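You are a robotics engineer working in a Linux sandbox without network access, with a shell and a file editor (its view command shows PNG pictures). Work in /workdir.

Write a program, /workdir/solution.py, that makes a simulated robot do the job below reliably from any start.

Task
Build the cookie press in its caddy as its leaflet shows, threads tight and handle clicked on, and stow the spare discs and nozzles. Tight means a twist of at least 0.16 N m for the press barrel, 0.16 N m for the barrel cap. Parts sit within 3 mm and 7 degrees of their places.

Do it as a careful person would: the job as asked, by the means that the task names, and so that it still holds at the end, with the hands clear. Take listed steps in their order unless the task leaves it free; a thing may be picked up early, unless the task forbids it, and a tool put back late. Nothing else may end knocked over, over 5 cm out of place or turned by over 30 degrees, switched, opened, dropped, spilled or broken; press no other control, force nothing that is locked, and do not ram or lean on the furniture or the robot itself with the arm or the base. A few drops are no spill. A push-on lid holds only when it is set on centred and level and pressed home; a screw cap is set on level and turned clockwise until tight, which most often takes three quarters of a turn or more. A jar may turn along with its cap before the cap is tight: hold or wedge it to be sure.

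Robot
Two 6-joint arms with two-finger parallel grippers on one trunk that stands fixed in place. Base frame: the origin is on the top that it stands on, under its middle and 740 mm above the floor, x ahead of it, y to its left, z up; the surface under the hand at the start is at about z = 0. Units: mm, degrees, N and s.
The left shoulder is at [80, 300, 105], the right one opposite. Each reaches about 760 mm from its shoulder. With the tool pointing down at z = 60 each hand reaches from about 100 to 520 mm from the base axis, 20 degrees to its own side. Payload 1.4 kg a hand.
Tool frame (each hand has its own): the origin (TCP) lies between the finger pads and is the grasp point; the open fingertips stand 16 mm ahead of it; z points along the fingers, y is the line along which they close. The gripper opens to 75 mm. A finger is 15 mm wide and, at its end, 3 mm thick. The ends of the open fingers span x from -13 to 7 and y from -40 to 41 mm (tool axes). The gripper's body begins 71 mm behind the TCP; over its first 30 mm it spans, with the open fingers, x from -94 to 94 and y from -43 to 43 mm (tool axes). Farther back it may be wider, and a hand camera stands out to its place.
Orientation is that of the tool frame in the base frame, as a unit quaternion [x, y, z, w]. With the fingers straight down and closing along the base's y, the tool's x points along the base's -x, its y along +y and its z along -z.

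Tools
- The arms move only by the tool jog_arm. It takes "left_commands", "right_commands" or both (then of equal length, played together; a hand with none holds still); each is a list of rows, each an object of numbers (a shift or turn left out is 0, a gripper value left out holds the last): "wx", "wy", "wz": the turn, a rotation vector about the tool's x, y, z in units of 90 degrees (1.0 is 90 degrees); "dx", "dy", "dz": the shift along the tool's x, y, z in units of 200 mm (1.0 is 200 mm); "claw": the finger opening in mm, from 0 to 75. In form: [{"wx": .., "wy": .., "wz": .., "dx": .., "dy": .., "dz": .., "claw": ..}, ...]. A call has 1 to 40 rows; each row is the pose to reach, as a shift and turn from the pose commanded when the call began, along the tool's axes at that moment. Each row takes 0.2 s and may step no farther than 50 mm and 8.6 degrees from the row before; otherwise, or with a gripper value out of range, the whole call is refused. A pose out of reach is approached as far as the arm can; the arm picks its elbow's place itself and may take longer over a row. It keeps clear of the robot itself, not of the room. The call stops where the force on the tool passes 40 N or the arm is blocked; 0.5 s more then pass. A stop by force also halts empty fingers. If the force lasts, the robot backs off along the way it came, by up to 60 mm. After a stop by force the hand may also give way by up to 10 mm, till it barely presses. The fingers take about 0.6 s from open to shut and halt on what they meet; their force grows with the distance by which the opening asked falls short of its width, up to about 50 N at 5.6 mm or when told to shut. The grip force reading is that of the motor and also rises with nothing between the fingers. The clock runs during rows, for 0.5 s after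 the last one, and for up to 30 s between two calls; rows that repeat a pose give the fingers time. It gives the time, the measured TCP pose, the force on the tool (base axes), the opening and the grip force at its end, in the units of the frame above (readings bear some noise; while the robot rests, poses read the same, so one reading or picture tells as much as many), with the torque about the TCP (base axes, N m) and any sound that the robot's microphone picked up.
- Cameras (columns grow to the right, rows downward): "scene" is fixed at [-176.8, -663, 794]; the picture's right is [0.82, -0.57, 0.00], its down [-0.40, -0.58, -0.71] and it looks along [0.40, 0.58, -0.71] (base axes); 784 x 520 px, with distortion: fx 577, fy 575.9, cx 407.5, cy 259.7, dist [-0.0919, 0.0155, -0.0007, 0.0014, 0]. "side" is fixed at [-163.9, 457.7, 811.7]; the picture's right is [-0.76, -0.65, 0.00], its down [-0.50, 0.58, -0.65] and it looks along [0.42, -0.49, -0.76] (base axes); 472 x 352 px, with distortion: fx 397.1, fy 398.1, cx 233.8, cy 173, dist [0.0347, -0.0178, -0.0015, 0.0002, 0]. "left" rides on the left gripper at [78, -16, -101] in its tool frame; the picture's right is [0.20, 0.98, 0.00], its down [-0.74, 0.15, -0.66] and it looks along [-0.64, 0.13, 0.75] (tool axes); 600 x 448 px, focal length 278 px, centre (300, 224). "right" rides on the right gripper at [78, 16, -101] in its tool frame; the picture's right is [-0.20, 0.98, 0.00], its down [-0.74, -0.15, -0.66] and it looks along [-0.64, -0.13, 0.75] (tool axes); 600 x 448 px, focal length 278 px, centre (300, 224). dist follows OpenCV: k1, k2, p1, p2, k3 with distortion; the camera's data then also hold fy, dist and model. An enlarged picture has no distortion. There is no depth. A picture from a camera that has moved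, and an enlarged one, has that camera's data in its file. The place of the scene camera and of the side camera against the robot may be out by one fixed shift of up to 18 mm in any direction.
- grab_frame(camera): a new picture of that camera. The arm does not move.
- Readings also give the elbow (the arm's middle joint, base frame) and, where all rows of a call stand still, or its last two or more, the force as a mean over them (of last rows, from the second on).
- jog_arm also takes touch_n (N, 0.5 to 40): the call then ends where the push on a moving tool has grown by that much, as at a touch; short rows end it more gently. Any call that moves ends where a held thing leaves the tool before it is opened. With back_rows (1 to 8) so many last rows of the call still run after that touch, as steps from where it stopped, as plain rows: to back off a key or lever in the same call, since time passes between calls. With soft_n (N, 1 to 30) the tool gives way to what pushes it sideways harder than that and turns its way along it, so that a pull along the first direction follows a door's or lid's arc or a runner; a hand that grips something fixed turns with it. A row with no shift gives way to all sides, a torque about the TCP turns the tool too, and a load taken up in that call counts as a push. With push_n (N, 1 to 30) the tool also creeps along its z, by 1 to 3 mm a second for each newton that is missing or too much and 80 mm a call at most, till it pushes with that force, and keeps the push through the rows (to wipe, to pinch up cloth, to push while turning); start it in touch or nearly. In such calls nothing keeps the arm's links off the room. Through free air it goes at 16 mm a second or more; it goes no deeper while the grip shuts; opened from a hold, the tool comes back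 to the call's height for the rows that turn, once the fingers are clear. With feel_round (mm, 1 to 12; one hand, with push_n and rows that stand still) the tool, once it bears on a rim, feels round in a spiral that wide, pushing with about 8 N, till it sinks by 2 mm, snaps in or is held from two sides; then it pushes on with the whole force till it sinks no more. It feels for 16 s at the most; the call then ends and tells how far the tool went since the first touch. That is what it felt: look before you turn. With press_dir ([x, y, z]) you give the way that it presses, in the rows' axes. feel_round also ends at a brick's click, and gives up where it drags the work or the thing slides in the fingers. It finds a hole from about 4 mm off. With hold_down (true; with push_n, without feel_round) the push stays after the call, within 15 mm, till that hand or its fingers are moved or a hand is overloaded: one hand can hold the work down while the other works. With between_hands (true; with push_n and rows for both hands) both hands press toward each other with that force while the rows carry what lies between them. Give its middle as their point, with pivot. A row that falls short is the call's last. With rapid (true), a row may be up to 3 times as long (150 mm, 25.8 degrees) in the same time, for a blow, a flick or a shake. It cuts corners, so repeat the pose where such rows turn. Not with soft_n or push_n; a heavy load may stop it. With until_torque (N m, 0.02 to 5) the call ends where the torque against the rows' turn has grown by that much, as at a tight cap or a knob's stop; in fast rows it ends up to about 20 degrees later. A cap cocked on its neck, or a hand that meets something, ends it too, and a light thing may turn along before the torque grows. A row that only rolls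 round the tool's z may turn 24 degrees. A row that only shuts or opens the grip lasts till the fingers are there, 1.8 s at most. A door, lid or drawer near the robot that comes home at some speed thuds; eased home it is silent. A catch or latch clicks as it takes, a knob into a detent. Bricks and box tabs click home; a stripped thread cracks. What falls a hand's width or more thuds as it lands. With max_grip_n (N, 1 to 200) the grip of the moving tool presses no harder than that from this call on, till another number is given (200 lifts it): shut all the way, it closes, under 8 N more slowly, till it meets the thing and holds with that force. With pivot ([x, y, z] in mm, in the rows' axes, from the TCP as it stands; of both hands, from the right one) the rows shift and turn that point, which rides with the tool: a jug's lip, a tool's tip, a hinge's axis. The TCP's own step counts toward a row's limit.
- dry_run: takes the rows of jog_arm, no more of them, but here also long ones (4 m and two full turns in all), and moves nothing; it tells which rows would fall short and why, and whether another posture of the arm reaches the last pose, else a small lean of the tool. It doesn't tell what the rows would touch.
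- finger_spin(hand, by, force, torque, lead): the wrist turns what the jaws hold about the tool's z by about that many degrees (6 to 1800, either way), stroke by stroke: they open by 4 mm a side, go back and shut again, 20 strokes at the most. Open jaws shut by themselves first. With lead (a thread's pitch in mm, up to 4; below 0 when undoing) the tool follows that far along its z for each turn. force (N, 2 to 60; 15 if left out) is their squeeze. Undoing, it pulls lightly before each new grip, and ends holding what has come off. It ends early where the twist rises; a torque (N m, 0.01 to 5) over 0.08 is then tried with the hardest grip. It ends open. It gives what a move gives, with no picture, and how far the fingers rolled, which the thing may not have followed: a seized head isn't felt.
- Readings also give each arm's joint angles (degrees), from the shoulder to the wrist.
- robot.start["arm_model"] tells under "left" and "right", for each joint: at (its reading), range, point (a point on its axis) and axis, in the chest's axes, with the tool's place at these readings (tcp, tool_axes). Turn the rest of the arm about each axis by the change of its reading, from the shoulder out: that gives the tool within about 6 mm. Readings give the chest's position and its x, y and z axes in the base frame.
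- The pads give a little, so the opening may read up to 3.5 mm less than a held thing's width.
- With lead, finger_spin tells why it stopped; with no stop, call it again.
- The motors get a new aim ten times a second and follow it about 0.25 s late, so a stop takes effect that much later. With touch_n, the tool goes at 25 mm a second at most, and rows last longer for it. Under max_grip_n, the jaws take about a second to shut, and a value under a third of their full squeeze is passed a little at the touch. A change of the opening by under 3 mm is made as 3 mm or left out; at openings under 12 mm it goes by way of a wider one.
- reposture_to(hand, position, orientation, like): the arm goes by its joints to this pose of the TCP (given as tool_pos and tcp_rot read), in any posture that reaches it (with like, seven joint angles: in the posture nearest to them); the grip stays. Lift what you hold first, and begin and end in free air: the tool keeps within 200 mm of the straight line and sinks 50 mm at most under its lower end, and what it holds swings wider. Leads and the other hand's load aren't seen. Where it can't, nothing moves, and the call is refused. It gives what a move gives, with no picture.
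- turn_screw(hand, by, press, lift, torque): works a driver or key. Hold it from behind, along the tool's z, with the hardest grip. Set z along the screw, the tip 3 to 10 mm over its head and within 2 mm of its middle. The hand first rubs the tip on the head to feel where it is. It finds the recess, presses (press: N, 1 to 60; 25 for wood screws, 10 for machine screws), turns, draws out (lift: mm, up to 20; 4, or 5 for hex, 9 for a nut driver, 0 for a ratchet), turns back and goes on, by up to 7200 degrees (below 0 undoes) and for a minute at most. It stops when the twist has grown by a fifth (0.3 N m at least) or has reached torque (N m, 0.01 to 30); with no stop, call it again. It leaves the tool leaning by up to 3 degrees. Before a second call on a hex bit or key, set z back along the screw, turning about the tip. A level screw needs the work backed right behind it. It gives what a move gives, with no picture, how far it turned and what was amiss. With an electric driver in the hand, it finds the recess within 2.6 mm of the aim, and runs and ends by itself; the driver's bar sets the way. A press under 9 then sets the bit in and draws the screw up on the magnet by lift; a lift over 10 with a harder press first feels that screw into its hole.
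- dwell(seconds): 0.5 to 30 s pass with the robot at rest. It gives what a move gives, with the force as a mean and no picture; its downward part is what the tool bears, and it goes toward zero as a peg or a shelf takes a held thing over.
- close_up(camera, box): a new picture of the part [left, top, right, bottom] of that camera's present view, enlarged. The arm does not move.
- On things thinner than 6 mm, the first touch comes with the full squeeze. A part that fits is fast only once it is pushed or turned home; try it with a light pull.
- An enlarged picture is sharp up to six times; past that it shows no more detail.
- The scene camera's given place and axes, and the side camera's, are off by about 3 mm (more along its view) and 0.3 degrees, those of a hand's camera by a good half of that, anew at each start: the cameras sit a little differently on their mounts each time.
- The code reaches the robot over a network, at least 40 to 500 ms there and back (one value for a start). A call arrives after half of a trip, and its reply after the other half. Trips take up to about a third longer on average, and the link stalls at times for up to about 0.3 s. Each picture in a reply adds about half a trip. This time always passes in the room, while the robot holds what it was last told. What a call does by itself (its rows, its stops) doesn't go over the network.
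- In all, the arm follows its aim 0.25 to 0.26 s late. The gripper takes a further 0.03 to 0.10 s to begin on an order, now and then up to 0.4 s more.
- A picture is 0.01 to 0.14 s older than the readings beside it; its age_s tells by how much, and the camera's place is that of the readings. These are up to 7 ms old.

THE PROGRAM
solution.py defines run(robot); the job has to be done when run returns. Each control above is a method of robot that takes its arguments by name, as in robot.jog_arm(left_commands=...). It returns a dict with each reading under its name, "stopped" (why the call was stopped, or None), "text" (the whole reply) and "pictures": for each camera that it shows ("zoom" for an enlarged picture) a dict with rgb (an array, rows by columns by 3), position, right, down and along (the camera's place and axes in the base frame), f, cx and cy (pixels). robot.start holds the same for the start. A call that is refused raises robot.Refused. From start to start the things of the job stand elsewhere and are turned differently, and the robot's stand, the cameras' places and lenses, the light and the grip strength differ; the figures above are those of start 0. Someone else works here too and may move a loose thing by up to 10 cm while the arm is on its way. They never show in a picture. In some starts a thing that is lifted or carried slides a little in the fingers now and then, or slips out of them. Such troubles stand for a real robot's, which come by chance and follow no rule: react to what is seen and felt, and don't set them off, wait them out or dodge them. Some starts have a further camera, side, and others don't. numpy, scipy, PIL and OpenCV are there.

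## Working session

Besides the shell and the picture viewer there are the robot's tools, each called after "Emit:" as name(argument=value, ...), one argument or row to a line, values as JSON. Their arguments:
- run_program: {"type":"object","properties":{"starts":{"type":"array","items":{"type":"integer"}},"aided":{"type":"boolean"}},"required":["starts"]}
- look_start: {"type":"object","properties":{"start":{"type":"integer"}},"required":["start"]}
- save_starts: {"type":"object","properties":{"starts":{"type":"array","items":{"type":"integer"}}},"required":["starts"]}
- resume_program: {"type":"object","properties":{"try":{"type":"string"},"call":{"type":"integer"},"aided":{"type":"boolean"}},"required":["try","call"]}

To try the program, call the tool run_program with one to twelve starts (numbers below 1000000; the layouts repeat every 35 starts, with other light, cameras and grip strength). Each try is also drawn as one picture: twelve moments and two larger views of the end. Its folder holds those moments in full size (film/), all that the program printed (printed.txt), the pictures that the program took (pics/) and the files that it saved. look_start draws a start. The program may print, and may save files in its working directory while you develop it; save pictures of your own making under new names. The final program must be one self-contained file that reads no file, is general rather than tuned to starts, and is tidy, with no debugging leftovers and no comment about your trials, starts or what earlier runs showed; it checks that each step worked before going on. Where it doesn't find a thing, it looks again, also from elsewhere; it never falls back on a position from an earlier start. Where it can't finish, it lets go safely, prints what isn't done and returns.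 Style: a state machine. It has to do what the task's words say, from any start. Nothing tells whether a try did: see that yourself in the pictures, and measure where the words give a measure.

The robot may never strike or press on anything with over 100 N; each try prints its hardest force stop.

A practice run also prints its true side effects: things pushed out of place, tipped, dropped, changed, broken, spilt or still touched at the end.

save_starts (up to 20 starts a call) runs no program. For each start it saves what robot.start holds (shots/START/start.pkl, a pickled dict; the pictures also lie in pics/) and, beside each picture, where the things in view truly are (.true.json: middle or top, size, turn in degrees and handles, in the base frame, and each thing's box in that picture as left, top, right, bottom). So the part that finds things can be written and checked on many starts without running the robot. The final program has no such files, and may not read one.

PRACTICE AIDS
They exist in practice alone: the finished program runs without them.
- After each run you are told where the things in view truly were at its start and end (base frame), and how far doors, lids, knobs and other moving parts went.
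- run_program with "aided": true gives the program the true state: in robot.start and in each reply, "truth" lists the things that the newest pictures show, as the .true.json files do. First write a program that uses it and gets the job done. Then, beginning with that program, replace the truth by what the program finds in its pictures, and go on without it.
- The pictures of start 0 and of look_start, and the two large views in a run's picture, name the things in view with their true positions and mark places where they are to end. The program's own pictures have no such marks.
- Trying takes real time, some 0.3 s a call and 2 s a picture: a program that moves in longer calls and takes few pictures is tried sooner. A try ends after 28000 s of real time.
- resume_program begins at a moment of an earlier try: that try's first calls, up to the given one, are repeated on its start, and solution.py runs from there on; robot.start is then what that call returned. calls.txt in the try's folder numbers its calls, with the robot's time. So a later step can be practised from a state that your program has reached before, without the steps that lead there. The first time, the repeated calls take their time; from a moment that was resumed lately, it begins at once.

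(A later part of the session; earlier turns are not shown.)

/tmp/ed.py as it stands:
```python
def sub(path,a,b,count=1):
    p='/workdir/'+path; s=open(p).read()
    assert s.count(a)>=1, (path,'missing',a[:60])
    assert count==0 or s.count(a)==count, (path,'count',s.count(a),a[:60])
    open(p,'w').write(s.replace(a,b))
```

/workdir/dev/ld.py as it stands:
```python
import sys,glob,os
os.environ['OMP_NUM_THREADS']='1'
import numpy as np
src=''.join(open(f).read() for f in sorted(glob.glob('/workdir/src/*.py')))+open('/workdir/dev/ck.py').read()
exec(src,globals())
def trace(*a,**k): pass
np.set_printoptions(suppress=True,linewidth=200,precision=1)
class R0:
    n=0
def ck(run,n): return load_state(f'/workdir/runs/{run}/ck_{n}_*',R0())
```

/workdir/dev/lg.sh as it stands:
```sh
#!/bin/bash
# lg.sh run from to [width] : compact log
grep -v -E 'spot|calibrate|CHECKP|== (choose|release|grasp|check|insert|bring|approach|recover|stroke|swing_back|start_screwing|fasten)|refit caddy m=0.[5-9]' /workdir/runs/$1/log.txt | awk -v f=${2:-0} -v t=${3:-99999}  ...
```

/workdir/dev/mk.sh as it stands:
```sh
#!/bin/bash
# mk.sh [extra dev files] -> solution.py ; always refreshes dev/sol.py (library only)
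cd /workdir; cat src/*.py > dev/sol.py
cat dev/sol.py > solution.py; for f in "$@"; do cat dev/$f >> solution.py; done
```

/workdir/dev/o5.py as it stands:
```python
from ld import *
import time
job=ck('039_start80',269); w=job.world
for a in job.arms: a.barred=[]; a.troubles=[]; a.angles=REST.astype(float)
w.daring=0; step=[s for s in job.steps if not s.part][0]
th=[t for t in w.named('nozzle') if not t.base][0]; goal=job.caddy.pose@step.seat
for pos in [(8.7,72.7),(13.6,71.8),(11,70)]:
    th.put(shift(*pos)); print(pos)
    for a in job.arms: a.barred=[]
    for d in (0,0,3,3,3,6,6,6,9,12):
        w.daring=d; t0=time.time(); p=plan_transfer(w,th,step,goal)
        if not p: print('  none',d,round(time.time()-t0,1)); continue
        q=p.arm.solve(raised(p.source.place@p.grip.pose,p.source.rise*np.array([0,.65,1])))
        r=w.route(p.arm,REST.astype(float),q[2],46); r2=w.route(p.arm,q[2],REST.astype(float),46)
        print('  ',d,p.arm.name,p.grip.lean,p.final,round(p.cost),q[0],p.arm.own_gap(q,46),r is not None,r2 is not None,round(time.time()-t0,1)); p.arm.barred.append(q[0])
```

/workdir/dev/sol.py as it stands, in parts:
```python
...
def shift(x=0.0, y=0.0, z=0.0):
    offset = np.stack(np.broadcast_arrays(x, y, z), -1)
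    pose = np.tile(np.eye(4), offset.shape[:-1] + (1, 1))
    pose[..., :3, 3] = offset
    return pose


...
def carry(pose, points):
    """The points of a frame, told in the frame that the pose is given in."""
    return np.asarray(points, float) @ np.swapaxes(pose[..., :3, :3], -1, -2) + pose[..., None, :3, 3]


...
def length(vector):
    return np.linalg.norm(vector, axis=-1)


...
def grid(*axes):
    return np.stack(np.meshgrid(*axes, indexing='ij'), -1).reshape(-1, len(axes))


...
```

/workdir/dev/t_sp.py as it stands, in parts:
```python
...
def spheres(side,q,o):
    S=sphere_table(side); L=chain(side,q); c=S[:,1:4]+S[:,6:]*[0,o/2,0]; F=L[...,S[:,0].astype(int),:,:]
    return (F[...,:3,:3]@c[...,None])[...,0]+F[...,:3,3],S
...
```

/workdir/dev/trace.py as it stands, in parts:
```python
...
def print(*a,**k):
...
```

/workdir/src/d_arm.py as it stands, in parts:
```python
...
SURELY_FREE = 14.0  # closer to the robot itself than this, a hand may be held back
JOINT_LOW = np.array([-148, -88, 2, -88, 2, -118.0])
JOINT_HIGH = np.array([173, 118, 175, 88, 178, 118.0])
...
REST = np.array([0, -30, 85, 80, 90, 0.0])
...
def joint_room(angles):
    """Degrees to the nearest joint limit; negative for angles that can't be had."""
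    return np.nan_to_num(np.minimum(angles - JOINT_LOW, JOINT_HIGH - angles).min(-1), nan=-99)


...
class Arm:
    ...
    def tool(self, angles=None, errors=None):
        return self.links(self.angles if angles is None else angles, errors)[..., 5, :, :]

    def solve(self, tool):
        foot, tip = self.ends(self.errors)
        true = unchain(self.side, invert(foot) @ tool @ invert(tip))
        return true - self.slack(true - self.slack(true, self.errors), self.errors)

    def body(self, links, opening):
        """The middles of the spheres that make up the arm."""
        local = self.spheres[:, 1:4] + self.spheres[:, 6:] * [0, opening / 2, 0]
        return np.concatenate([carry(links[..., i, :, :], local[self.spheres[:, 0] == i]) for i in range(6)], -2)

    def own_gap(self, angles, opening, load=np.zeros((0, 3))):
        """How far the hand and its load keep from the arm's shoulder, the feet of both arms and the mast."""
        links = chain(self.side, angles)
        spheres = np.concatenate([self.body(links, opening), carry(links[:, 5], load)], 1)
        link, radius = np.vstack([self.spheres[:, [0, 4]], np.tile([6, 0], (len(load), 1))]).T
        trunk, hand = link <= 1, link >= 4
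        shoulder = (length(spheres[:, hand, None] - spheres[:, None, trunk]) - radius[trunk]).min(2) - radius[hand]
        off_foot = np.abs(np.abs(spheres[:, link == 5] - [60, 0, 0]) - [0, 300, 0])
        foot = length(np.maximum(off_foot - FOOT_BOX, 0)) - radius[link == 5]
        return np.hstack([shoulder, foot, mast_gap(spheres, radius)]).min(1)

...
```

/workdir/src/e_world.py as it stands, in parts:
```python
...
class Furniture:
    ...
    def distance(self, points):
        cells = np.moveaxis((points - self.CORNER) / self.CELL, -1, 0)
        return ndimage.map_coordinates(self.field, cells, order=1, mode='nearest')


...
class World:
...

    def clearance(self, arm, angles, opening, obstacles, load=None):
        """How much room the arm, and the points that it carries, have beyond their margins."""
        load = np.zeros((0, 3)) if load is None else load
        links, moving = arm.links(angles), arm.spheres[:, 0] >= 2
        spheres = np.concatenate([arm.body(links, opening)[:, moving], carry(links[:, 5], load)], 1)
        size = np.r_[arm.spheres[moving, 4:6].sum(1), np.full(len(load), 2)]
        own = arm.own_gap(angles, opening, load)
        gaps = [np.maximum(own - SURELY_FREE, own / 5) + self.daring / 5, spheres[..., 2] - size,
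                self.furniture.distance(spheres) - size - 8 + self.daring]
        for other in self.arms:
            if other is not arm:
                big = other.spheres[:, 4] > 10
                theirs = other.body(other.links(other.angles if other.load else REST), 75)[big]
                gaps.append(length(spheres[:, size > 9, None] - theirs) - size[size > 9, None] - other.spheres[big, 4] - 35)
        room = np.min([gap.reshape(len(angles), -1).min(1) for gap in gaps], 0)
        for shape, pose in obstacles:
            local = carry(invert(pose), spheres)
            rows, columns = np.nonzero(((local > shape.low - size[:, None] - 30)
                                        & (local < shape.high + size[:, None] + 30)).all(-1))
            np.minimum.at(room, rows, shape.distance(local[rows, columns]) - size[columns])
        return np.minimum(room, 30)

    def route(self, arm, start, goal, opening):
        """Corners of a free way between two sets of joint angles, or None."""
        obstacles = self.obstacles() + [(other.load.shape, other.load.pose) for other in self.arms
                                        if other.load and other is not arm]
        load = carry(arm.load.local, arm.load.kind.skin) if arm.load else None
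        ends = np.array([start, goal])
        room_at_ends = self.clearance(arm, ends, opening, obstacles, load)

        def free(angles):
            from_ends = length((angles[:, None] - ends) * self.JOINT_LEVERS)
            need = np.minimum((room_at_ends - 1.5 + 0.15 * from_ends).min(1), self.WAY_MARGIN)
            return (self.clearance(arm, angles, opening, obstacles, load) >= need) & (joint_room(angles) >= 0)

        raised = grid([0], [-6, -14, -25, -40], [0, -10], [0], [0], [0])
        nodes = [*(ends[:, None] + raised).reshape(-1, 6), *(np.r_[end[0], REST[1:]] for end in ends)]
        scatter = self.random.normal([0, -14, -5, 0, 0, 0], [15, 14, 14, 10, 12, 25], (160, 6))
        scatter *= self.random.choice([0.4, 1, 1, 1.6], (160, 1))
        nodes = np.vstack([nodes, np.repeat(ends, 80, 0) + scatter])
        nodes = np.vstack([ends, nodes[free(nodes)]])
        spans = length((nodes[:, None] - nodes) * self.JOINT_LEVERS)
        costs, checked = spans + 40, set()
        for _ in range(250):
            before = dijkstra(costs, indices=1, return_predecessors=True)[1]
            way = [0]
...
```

```bash
cd /workdir; cp -r src /tmp/src_039; cat > /tmp/e2.py <<'E'
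exec(open('/tmp/ed.py').read())
sub('src/e_world.py','''    def clearance(self, arm, angles, opening, obstacles, load=None):
        """How much room the arm, and the points that it carries, have beyond their margins."""
        load = np.zeros((0, 3)) if load is None else load
''','''    def clearance(self, arm, angles, opening, obstacles):
        """The room of an arm that may come close to the robot's own body."""
        own = arm.own_gap(angles, opening)
        return np.minimum(self.room(arm, angles, opening, obstacles), np.maximum(own - SURELY_FREE, own / 5) + self.daring / 5)

    def room(self, arm, angles, opening, obstacles, load=NO_LOAD):
        """How much room the arm, and the points that it carries, have beyond their margins."""
''')
sub('src/e_world.py','''        own = arm.own_gap(angles, opening, load)
        gaps = [np.maximum(own - SURELY_FREE, own / 5) + self.daring / 5, spheres[..., 2] - size,
                self.furniture.distance(spheres) - size - 8 + self.daring]
''','''        gaps = [spheres[..., Z] - size, self.furniture.distance(spheres) - size - 8 + self.daring]
''')
sub('src/e_world.py','''        load = carry(arm.load.local, arm.load.kind.skin) if arm.load else None
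        ends = np.array([start, goal])
        room_at_ends = self.clearance(arm, ends, opening, obstacles, load)

        def free(angles):
            from_ends = length((angles[:, None] - ends) * self.JOINT_LEVERS)
            need = np.minimum((room_at_ends - 1.5 + 0.15 * from_ends).min(1), self.WAY_MARGIN)
            return (self.clearance(arm, angles, opening, obstacles, load) >= need) & (joint_room(angles) >= 0)

        raised = grid([0], [-6, -14, -25, -40], [0, -10], [0], [0], [0])
        nodes = [*(ends[:, None] + raised).reshape(-1, 6), *(np.r_[end[0], REST[1:]] for end in ends)]
''','''        load = carry(arm.load.local, arm.load.kind.skin) if arm.load else NO_LOAD
        ends, widening = np.array([start, goal]), np.array([0.15, 0.05]) / (1 + self.daring / 5)

        def gaps(angles):
            return np.c_[self.room(arm, angles, opening, obstacles, load), arm.own_gap(angles, opening, load) - SURELY_FREE]

        def free(angles, at_ends=gaps(ends)):
            from_ends = length((angles[:, None] - ends) * self.JOINT_LEVERS)
            need = np.minimum((at_ends - 1.5 + from_ends[..., None] * widening).min(1), self.WAY_MARGIN)
            return (gaps(angles) >= need).all(1) & (joint_room(angles) >= 0)

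        above = arm.solve(shift(z=[40, 90, 150]) @ arm.tool(ends)[:, None])
        lifted = ends[:, None] + grid([0], [-6, -14, -25, -40], [0, -10], [0], [0], [0])
        nodes = [*above[joint_room(above) > 0], *lifted.reshape(-1, 6), *(np.r_[end[0], REST[1:]] for end in ends)]
''')
sub('src/d_arm.py','''load=np.zeros((0, 3))):''','''load=NO_LOAD):''')
sub('src/d_arm.py','''JOINT_LOW =''','''NO_LOAD = np.zeros((0, 3))
JOINT_LOW =''')
E
python /tmp/e2.py; cd dev; python o5.py
```

```text
(8.7, 72.7)
   0 left -30 True 84 [ 134.9  -17.6  153.8   31.6  118.  -110.6] [2.5 2.2 0.6] True True 1.8
  none 0 0.7
   3 left 40 True 43 [109.8 -33.5 157.6  14.4 100.6  13. ] [8.3 9.  9.5] True True 1.8
   3 left 40 True 44 [112.2 -32.3 156.8  15.4 105.2  19. ] [8.3 7.1 7.4] True True 1.7
   3 left 40 True 53 [107.3 -34.3 158.1  13.8  95.9   7.2] [-2.1  6.7  9.2] True True 1.8
   6 left 40 True 45 [114.4 -30.7 155.8  16.8 109.5  25.1] [5.3 4.  4.4] True True 1.9
   6 left -15 True 54 [ 124.8  -12.6  143.    42.4  103.4 -109.1] [-3.2 -3.4 -4.5] True True 1.8
   6 left 40 True 54 [116.3 -28.8 154.5  18.5 113.5  31.3] [2.1 1.1 1.7] True True 1.9
   9 left 30 True 42 [104.1 -24.3 149.2  22.2  90.1   1. ] [-3.1 -0.5 -1.3] True True 1.7
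   12 right 0 True 32 [89.4 30.  89.5 63.2 88.9 63.3] [-4.5 -3.8 -5.3] True True 1.7
(13.6, 71.8)
  none 0 0.7
  none 0 0.7
   3 left 40 True 47 [108.  -33.8 157.8  14.3  99.5  11.6] [5.2 8.6 7.2] True True 2.1
   3 left 40 True 47 [110.4 -32.6 157.1  15.2 104.1  17.5] [5.6 6.1 5.2] True True 1.5
   3 left -30 True 78 [ 133.5  -18.6  154.4   31.1  117.7 -112.2] [-0.8 -1.  -2.3] True True 1.6
   6 left 30 True 46 [101.2 -24.2 149.1  22.3  86.1  -5.9] [-3.2  1.5  1.2] True True 1.5
   6 right -15 True 46 [82.4 35.1 85.6 69.  75.3 65.3] [-5.9 -5.8 -3.9] True True 1.4
   6 left 40 True 47 [112.6 -31.2 156.1  16.4 108.5  23.6] [3.  3.1 3.2] True True 2.2
   9 right -15 True 44 [82.  33.3 88.5 66.7 74.8 70. ] [-6.9 -6.9 -5.2] True True 1.3
   12 right 0 True 28 [ 97.1  34.5  82.1  66.2  89.3 -19. ] [-9.2 -6.9 -5.9] True True 1.4
(11, 70)
  none 0 0.6
  none 0 0.7
   3 left 40 True 45 [108.7 -32.9 157.4  13.8  99.9  12.2] [6.7 7.4 6.2] True True 1.7
   3 left 40 True 52 [111.1 -31.8 156.7  14.8 104.5  18.1] [4.8 4.3 4.2] True True 1.9
   3 left -30 True 77 [ 133.7  -17.7  153.9   30.9  117.8 -112. ] [-1.2 -1.4 -3. ] True True 1.5
   6 left 40 True 52 [106.2 -33.6 157.9  13.2  95.2   6.3] [-4.5  5.2  7.9] True True 2.6
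   6 left 40 True 53 [113.3 -30.3 155.6  16.1 108.9  24.1] [2.  1.2 2. ] True True 1.8
   6 left -30 True 70 [ 134.7  -13.8  151.    33.   118.6 -105.3] [-3.2 -3.5 -4.9] True True 2.2
   9 left 30 True 46 [101.9 -23.6 148.8  22.   86.4  -5.3] [-6.4 -0.8 -0.4] True True 1.7
   12 right 0 True 30 [ 97.5  34.2  82.6  66.   89.3 -18.6] [-10.9  -9.1  -8.2] True True 1.5
```

```bash
cd /workdir; tail -3 runs/039_start80/log.txt; tail -3 runs/039_start80/calls.txt; cut -d' ' -f4 runs/039_start80/calls.txt | sort | uniq -c; grep -A1 "== vet" runs/039_start80/log.txt | grep -v "^--" | awk '{printf "%s ", $1} NR%2==0 {printf "| "}'; echo; cat dev/rs.py dev/until.py dev/until.txt dev/resume.txt; sed -n 266,272p runs/039_start80/calls.txt
```

```text
646 !! CHECKPOINT choose_handle call 646
648 !! Not done: nozzle
648 clock 07:33:31 rss 344
646 1233.8 s close_up
647 1235.5 s jog_arm
648 1238.9 s jog_arm
     96 close_up
     10 grab_frame
    520 jog_arm
     22 reposture_to
65 65 | 89 89 | 115 115 | 139 139 | 161 161 | 167 167 | 173 173 | 179 179 | 185 185 | 215 215 | 243 243 | 269 269 | 276 276 | 283 283 | 289 289 | 295 295 | 301 301 | 307 307 | 313 313 | 320 320 | 326 326 | 332 332 | 338 338 | 344 344 | 373 373 | 404 404 | 424 424 | 445 445 | 502 502 | 543 543 | 609 609 | 

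import glob as _g
RESUME=open('/workdir/dev/resume.txt').read().strip()
_ls=load_state
def load_state(path,robot):
    job=_ls(path,robot)
    for s,n in zip(job.steps,leaflet_steps()):
        for k,v in vars(n).items():
            if k not in vars(s) or k in('mouth','leans','lift','play'): setattr(s,k,v)
    for t in job.world.things:
        for k,v in vars(Thing(t.name)).items(): t.__dict__.setdefault(k,v)
    job.world.__dict__.setdefault('daring',0.0)
    for a in job.arms: a.__dict__.setdefault('troubles',[]); a.__dict__.setdefault('barred',[]); a.sounds=''
    return job

def UNTIL(job):
    last=open('/workdir/dev/until.txt').read().strip()
    names=[s.name for s in job.steps]; job.steps=job.steps[:len(names)-names[::-1].index(last)]
red
/workdir/runs/036_start30/ck_338_choose_red.pkl
266 488.3 s jog_arm
267 489.9 s jog_arm
268 491.5 s jog_arm
269 491.6 s close_up
270 504.9 s jog_arm
271 509.9 s jog_arm
272 510.0 s close_up
```

```bash
cd /workdir; echo /workdir/runs/039_start80/ck_161_choose_purple.pkl > dev/resume.txt; echo nozzle > dev/until.txt; sed -i 's/job.steps=job.steps\[:len(names)-names\[::-1\].index(last)\]/job.steps=job.steps[:names.index(last)+1]/' dev/until.py; dev/mk.sh ck.py trace.py rs.py until.py; python -m py_compile solution.py
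```

```text
(no output)
```

Emit:
resume_program(
  try="039_start80",
  call=161,
  aided=true,
)

```text
start 80: the program ran to its end; ended at 392 s after 40 calls; force stops 0; side effects: none; picture: runs/040_start80/film.png
truly, at the start (base frame, mm): cookie press caddy middle [154.0, -16.0, 14.0], turned -91.0 degrees; six-sided foot ring middle [375.0, -161.0, 14.0], turned -122.0 degrees; red pattern disc middle [281.0, 214.0, 18.0], turned -96.0 degrees; green pattern disc middle [372.0, 172.0, 26.0], turned -96.0 degrees; blue pattern disc middle [334.0, 237.0, 26.0], turned -96.0 degrees; yellow pattern disc middle [327.0, 177.0, 26.0], turned -96.0 degrees; purple pattern disc middle [378.0, 232.0, 26.0], turned -96.0 degrees; plunger middle [148.0, -213.0, 80.0], turned 78.0 degrees; icing nozzle middle [11.0, 73.0, 20.0], turned 89.0 degrees; icing nozzle middle [254.0, 343.0, 20.0], turned -15.0 degrees; icing nozzle middle [401.0, -21.0, 20.0], turned 30.0 degrees; icing nozzle middle [185.0, 318.0, 20.0], turned 50.0 degrees; press barrel middle [198.0, -347.0, 25.0], turned -42.0 degrees; barrel cap middle [318.0, -46.0, 9.0], turned -65.0 degrees; plunger handle middle [323.0, -244.0, 14.0], turned 166.0 degrees; disc drainer middle [326.0, 209.0, 10.0], turned -96.0 degrees
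truly, at the end (base frame, mm): cookie press caddy middle [154.0, -16.0, 14.0], turned -91.0 degrees; six-sided foot ring middle [375.0, -161.0, 14.0], turned -122.0 degrees; red pattern disc middle [280.0, 214.0, 18.0], turned -96.0 degrees; green pattern disc middle [180.0, 104.0, 34.0], turned 89.0 degrees; blue pattern disc middle [178.0, 46.0, 34.0], turned -90.0 degrees; yellow pattern disc middle [135.0, 103.0, 34.0], turned -90.0 degrees; purple pattern disc middle [135.0, 49.0, 34.0], turned 89.0 degrees; plunger middle [148.0, -213.0, 80.0], turned 78.0 degrees; icing nozzle middle [11.0, 73.0, 20.0], turned 89.0 degrees; icing nozzle middle [254.0, 343.0, 20.0], turned -15.0 degrees; icing nozzle middle [176.0, -83.0, 34.0], turned -120.0 degrees; icing nozzle middle [185.0, 318.0, 20.0], turned 50.0 degrees; press barrel middle [198.0, -347.0, 25.0], turned -42.0 degrees; barrel cap middle [318.0, -46.0, 9.0], turned -65.0 degrees; plunger handle middle [323.0, -244.0, 14.0], turned 166.0 degrees; disc drainer middle [324.0, 209.0, 10.0], turned -96.0 degrees
Setback: the left arm was stopped
The press is built and the spare parts are stowed.
```

```bash
cd /workdir; cut -c1-150 runs/040_start80/log.txt | head -50
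```

```text
0 clock 07:54:46
161 == choose purple t=319.4 real=392
161 == vet nozzle t=319.4 real=393
164 == approach nozzle t=None real=395
164    plan nozzle left lean -30 final 83 from [ 9.4 72.6  0. ]
166    [0] approach nozzle m=0.86 moved [ 0.4 -0.3  0.2] err [-0.4  0.4  0.2] tilt 0 incaddy [ -86.5 -144.5   20. ]
166 == grasp nozzle t=None real=403
168 !! Setback: the left arm was stopped
168 !! short: row 2 (row 2: the arm would meet the robot's body; short by 7.0 mm and 0.0 degrees)
168 == recover nozzle t=331.5 real=406
170 == choose nozzle t=334.1 real=408
170 !! CHECKPOINT choose_nozzle call 170
170 == vet nozzle t=334.1 real=410
170 == approach nozzle t=334.1 real=410
170    plan nozzle right lean -15 final 28 from [403.2  -9.3   0. ]
174    [1] approach nozzle m=0.75 moved [ 0.8 -2.5 -0.4] err [ 1.8  2.1 -0.4] tilt 0 incaddy [  0.7 247.   20. ]
174 == grasp nozzle t=None real=430
183    grasp 20.7 [-0.8 -1.2 -2.  -0.2  0.   0.1]
184 == bring nozzle t=365.5 real=445
186    [2] refit caddy m=0.70 moved [-0.5  0.5 -1.4  0.2 -0.1  0.1] 
186    [3] in hand nozzle m=0.70 moved [ 0.6  0.1 -0.1  0.   0.2  0. ] err [ 0.6 -0.9 -1.8] tilt 1 incaddy [65.6 24.1 88. ]
186 == insert nozzle t=None real=459
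190    [4] refit caddy m=0.69 moved [-0.3  0.3 -1.6  0.2 -0.   0.1] 
194    down 4.0 [ 0.5 -0.   3.5 -0.1 -0.1  0. ] [-0.1  0.   1.1] 
195    down -5.0 [ 0.7  0.  -0.   0.1 -0.1  0.1] [2.1 1.3 3.9] 
195 == release nozzle t=382.2 real=477
198 == check nozzle t=386.4 real=485
199    [5] refit caddy m=0.67 moved [ 0.  -0.  -1.4  0.3 -0.1  0.1] 
199    [6] check nozzle m=0.81 off [-0.2 -0.4 -0.2  0.1  0.  -0. ] err [ 0.6  0.1 -0.2] tilt 0 incaddy [66.6 23.2 34. ]
199 == choose nozzle t=None real=486
199 !! CHECKPOINT choose_nozzle call 199
201 !! The press is built and the spare parts are stowed.
201 clock 07:56:27 rss 266
```

```bash
cd /workdir; cat > dev/until.py <<'E'

def UNTIL(job):
    last=open('/workdir/dev/until.txt').read().strip()
    names=[s.name for s in job.steps]; job.steps=job.steps[:len(names)-names[::-1].index(last)]
E
cat > /tmp/e3.py <<'E'
exec(open('/tmp/ed.py').read())
sub('src/e_world.py','''        own = arm.own_gap(angles, opening)
        return np.minimum(self.room(arm, angles, opening, obstacles), np.maximum(own - SURELY_FREE, own / 5) + self.daring / 5)
''','''        own = arm.own_gap(angles, opening)
        own = np.maximum(own - SURELY_FREE, (own - 3) / 5) + self.daring / 5
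        return np.minimum(self.room(arm, angles, opening, obstacles), own)
''')
E
python /tmp/e3.py; dev/mk.sh ck.py trace.py rs.py until.py; python -m py_compile solution.py
```

```text
(no output)
```

Emit:
resume_program(
  try="039_start80",
  call=161,
  aided=true,
)

```text
start 80: the program ran to its end; ended at 522 s after 122 calls; force stops 0; side effects: none; picture: runs/041_start80/film.png
truly, at the start (base frame, mm): cookie press caddy middle [154.0, -16.0, 14.0], turned -91.0 degrees; six-sided foot ring middle [375.0, -161.0, 14.0], turned -122.0 degrees; red pattern disc middle [281.0, 214.0, 18.0], turned -96.0 degrees; green pattern disc middle [372.0, 172.0, 26.0], turned -96.0 degrees; blue pattern disc middle [334.0, 237.0, 26.0], turned -96.0 degrees; yellow pattern disc middle [327.0, 177.0, 26.0], turned -96.0 degrees; purple pattern disc middle [378.0, 232.0, 26.0], turned -96.0 degrees; plunger middle [148.0, -213.0, 80.0], turned 78.0 degrees; icing nozzle middle [11.0, 73.0, 20.0], turned 89.0 degrees; icing nozzle middle [254.0, 343.0, 20.0], turned -15.0 degrees; icing nozzle middle [401.0, -21.0, 20.0], turned 30.0 degrees; icing nozzle middle [185.0, 318.0, 20.0], turned 50.0 degrees; press barrel middle [198.0, -347.0, 25.0], turned -42.0 degrees; barrel cap middle [318.0, -46.0, 9.0], turned -65.0 degrees; plunger handle middle [323.0, -244.0, 14.0], turned 166.0 degrees; disc drainer middle [326.0, 209.0, 10.0], turned -96.0 degrees
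truly, at the end (base frame, mm): cookie press caddy middle [154.0, -16.0, 14.0], turned -91.0 degrees; six-sided foot ring middle [375.0, -161.0, 14.0], turned -122.0 degrees; red pattern disc middle [280.0, 214.0, 18.0], turned -96.0 degrees; green pattern disc middle [180.0, 104.0, 34.0], turned 89.0 degrees; blue pattern disc middle [178.0, 46.0, 34.0], turned -90.0 degrees; yellow pattern disc middle [135.0, 103.0, 34.0], turned -90.0 degrees; purple pattern disc middle [135.0, 49.0, 34.0], turned 89.0 degrees; plunger middle [148.0, -213.0, 80.0], turned 78.0 degrees; icing nozzle middle [130.0, -130.0, 34.0], turned 100.0 degrees; icing nozzle middle [175.0, -130.0, 34.0], turned 18.0 degrees; icing nozzle middle [176.0, -82.0, 34.0], turned -120.0 degrees; icing nozzle middle [130.0, -81.0, 34.0], turned 31.0 degrees; press barrel middle [198.0, -347.0, 25.0], turned -42.0 degrees; barrel cap middle [318.0, -46.0, 9.0], turned -65.0 degrees; plunger handle middle [323.0, -244.0, 14.0], turned 166.0 degrees; disc drainer middle [324.0, 209.0, 10.0], turned -96.0 degrees
Setback: there is no way to take the nozzle part to its place
The press is built and the spare parts are stowed.
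```

```bash
cd /workdir; dev/lg.sh 041_start80 240 300 150
```

```text
242 [17] check nozzle m=0.73 off [-0.1 -0.5 0.1 -0.1 0 0 ] err [1 -0.8 0.1] tilt 0 incaddy [113.6 23 34 ]
242 == review nozzle
244 [18] approach nozzle m=0.84 moved [0.2 -0.5 0.1] err [0.7 -2.2 0.1] tilt 0 incaddy [-86.5 -144.5 20 ]
250 !! there is no way to take the nozzle part to its place
250 == vet nozzle
253 plan nozzle left lean 40 final 47 from [9.6 72.1 0 ]
256 [19] approach nozzle m=0.71 moved [1.9 1.2 -0.3] err [2.5 -1.1 -0.3] tilt 0 incaddy [-86.5 -144.5 20 ]
266 grasp 20.7 [-0.3 -1.1 1 -0.1 -0.1 -0.2]
269 [21] in hand nozzle m=0.84 moved [0.3 -1 -0.3 1.5 0.5 0 ] err [-0.1 -0.6 -0.7] tilt 0 incaddy [111.4 -22.1 87 ]
276 down 4.0 [0 0.5 3.9 -0.2 0.1 -0.1] [0.1 -0.6 0.3] 
277 down -5.0 [0.3 -0.2 0.3 -0.3 0 -0.1] [-0.1 2.3 5.7] 
281 [24] check nozzle m=0.77 off [0.4 0.1 0.2 0.6 0.2 0 ] err [0.5 0.3 0.2] tilt 0 incaddy [114.4 -22 34 ]
283 !! The press is built and the spare parts are stowed.
283 clock 08:02:41 rss 315
```

View /workdir/runs/041_start80/film.png

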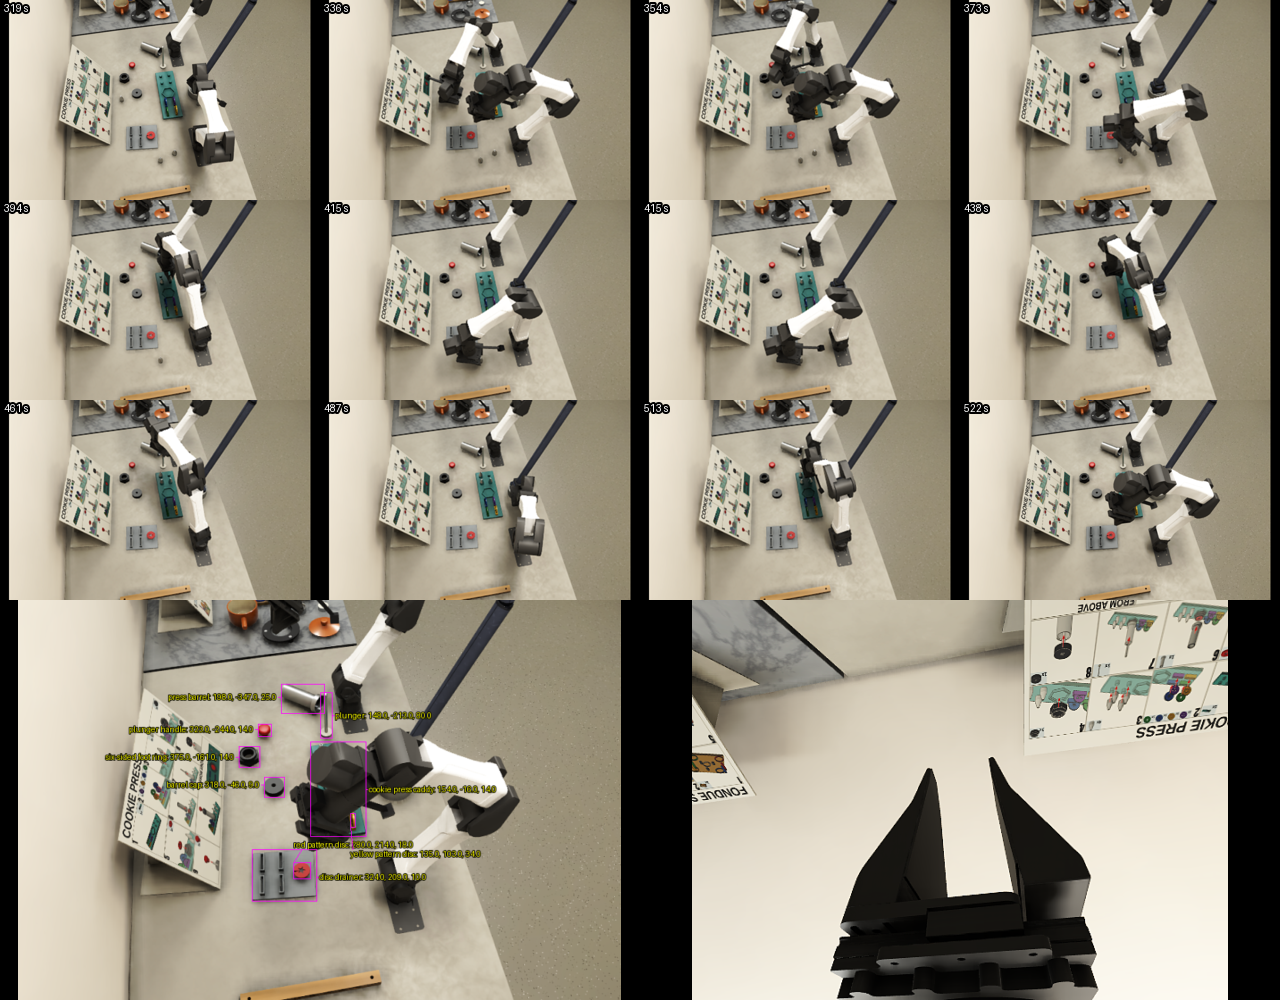

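```bash
cd /workdir; dev/mk.sh ck.py trace.py; python -m py_compile solution.py; python - <<'E'
import random
random.seed(5)
for rep in range(3):
    print([(r,random.randrange(20,28000)*35+r) for r in range(35)])
E
df -h /workdir | tail -1; du -sh runs
```

```text
[(0, 715085), (1, 293651), (2, 851412), (3, 411883), (4, 912664), (5, 792545), (6, 965796), (7, 849247), (8, 748483), (9, 608589), (10, 33960), (11, 964471), (12, 534707), (13, 890623), (14, 286314), (15, 744990), (16, 60181), (17, 180582), (18, 130533), (19, 427089), (20, 538670), (21, 283486), (22, 437382), (23, 624318), (24, 117659), (25, 658935), (26, 286676), (27, 15742), (28, 839293), (29, 249264), (30, 468820), (31, 321261), (32, 209542), (33, 878918), (34, 447369)]
[(0, 183715), (1, 874511), (2, 914902), (3, 83198), (4, 159849), (5, 709385), (6, 708826), (7, 510867), (8, 145993), (9, 152364), (10, 2740), (11, 6801), (12, 240917), (13, 887928), (14, 247814), (15, 190905), (16, 191641), (17, 332482), (18, 360413), (19, 228814), (20, 619135), (21, 778106), (22, 718327), (23, 235573), (24, 209044), (25, 792775), (26, 226511), (27, 440222), (28, 343378), (29, 25439), (30, 414955), (31, 476556), (32, 191062), (33, 167823), (34, 303274)]
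[(0, 75390), (1, 381291), (2, 346292), (3, 938143), (4, 692374), (5, 672915), (6, 4556), (7, 684222), (8, 778198), (9, 812324), (10, 388230), (11, 76416), (12, 356172), (13, 408253), (14, 939449), (15, 351730), (16, 552071), (17, 799417), (18, 362863), (19, 212609), (20, 552600), (21, 542661), (22, 808872), (23, 202708), (24, 66069), (25, 294515), (26, 26941), (27, 860642), (28, 410893), (29, 969704), (30, 464375), (31, 21451), (32, 630417), (33, 904153), (34, 481074)]
/dev/vda        252G  8.4G   73G  11% /
6.8G	runs
```

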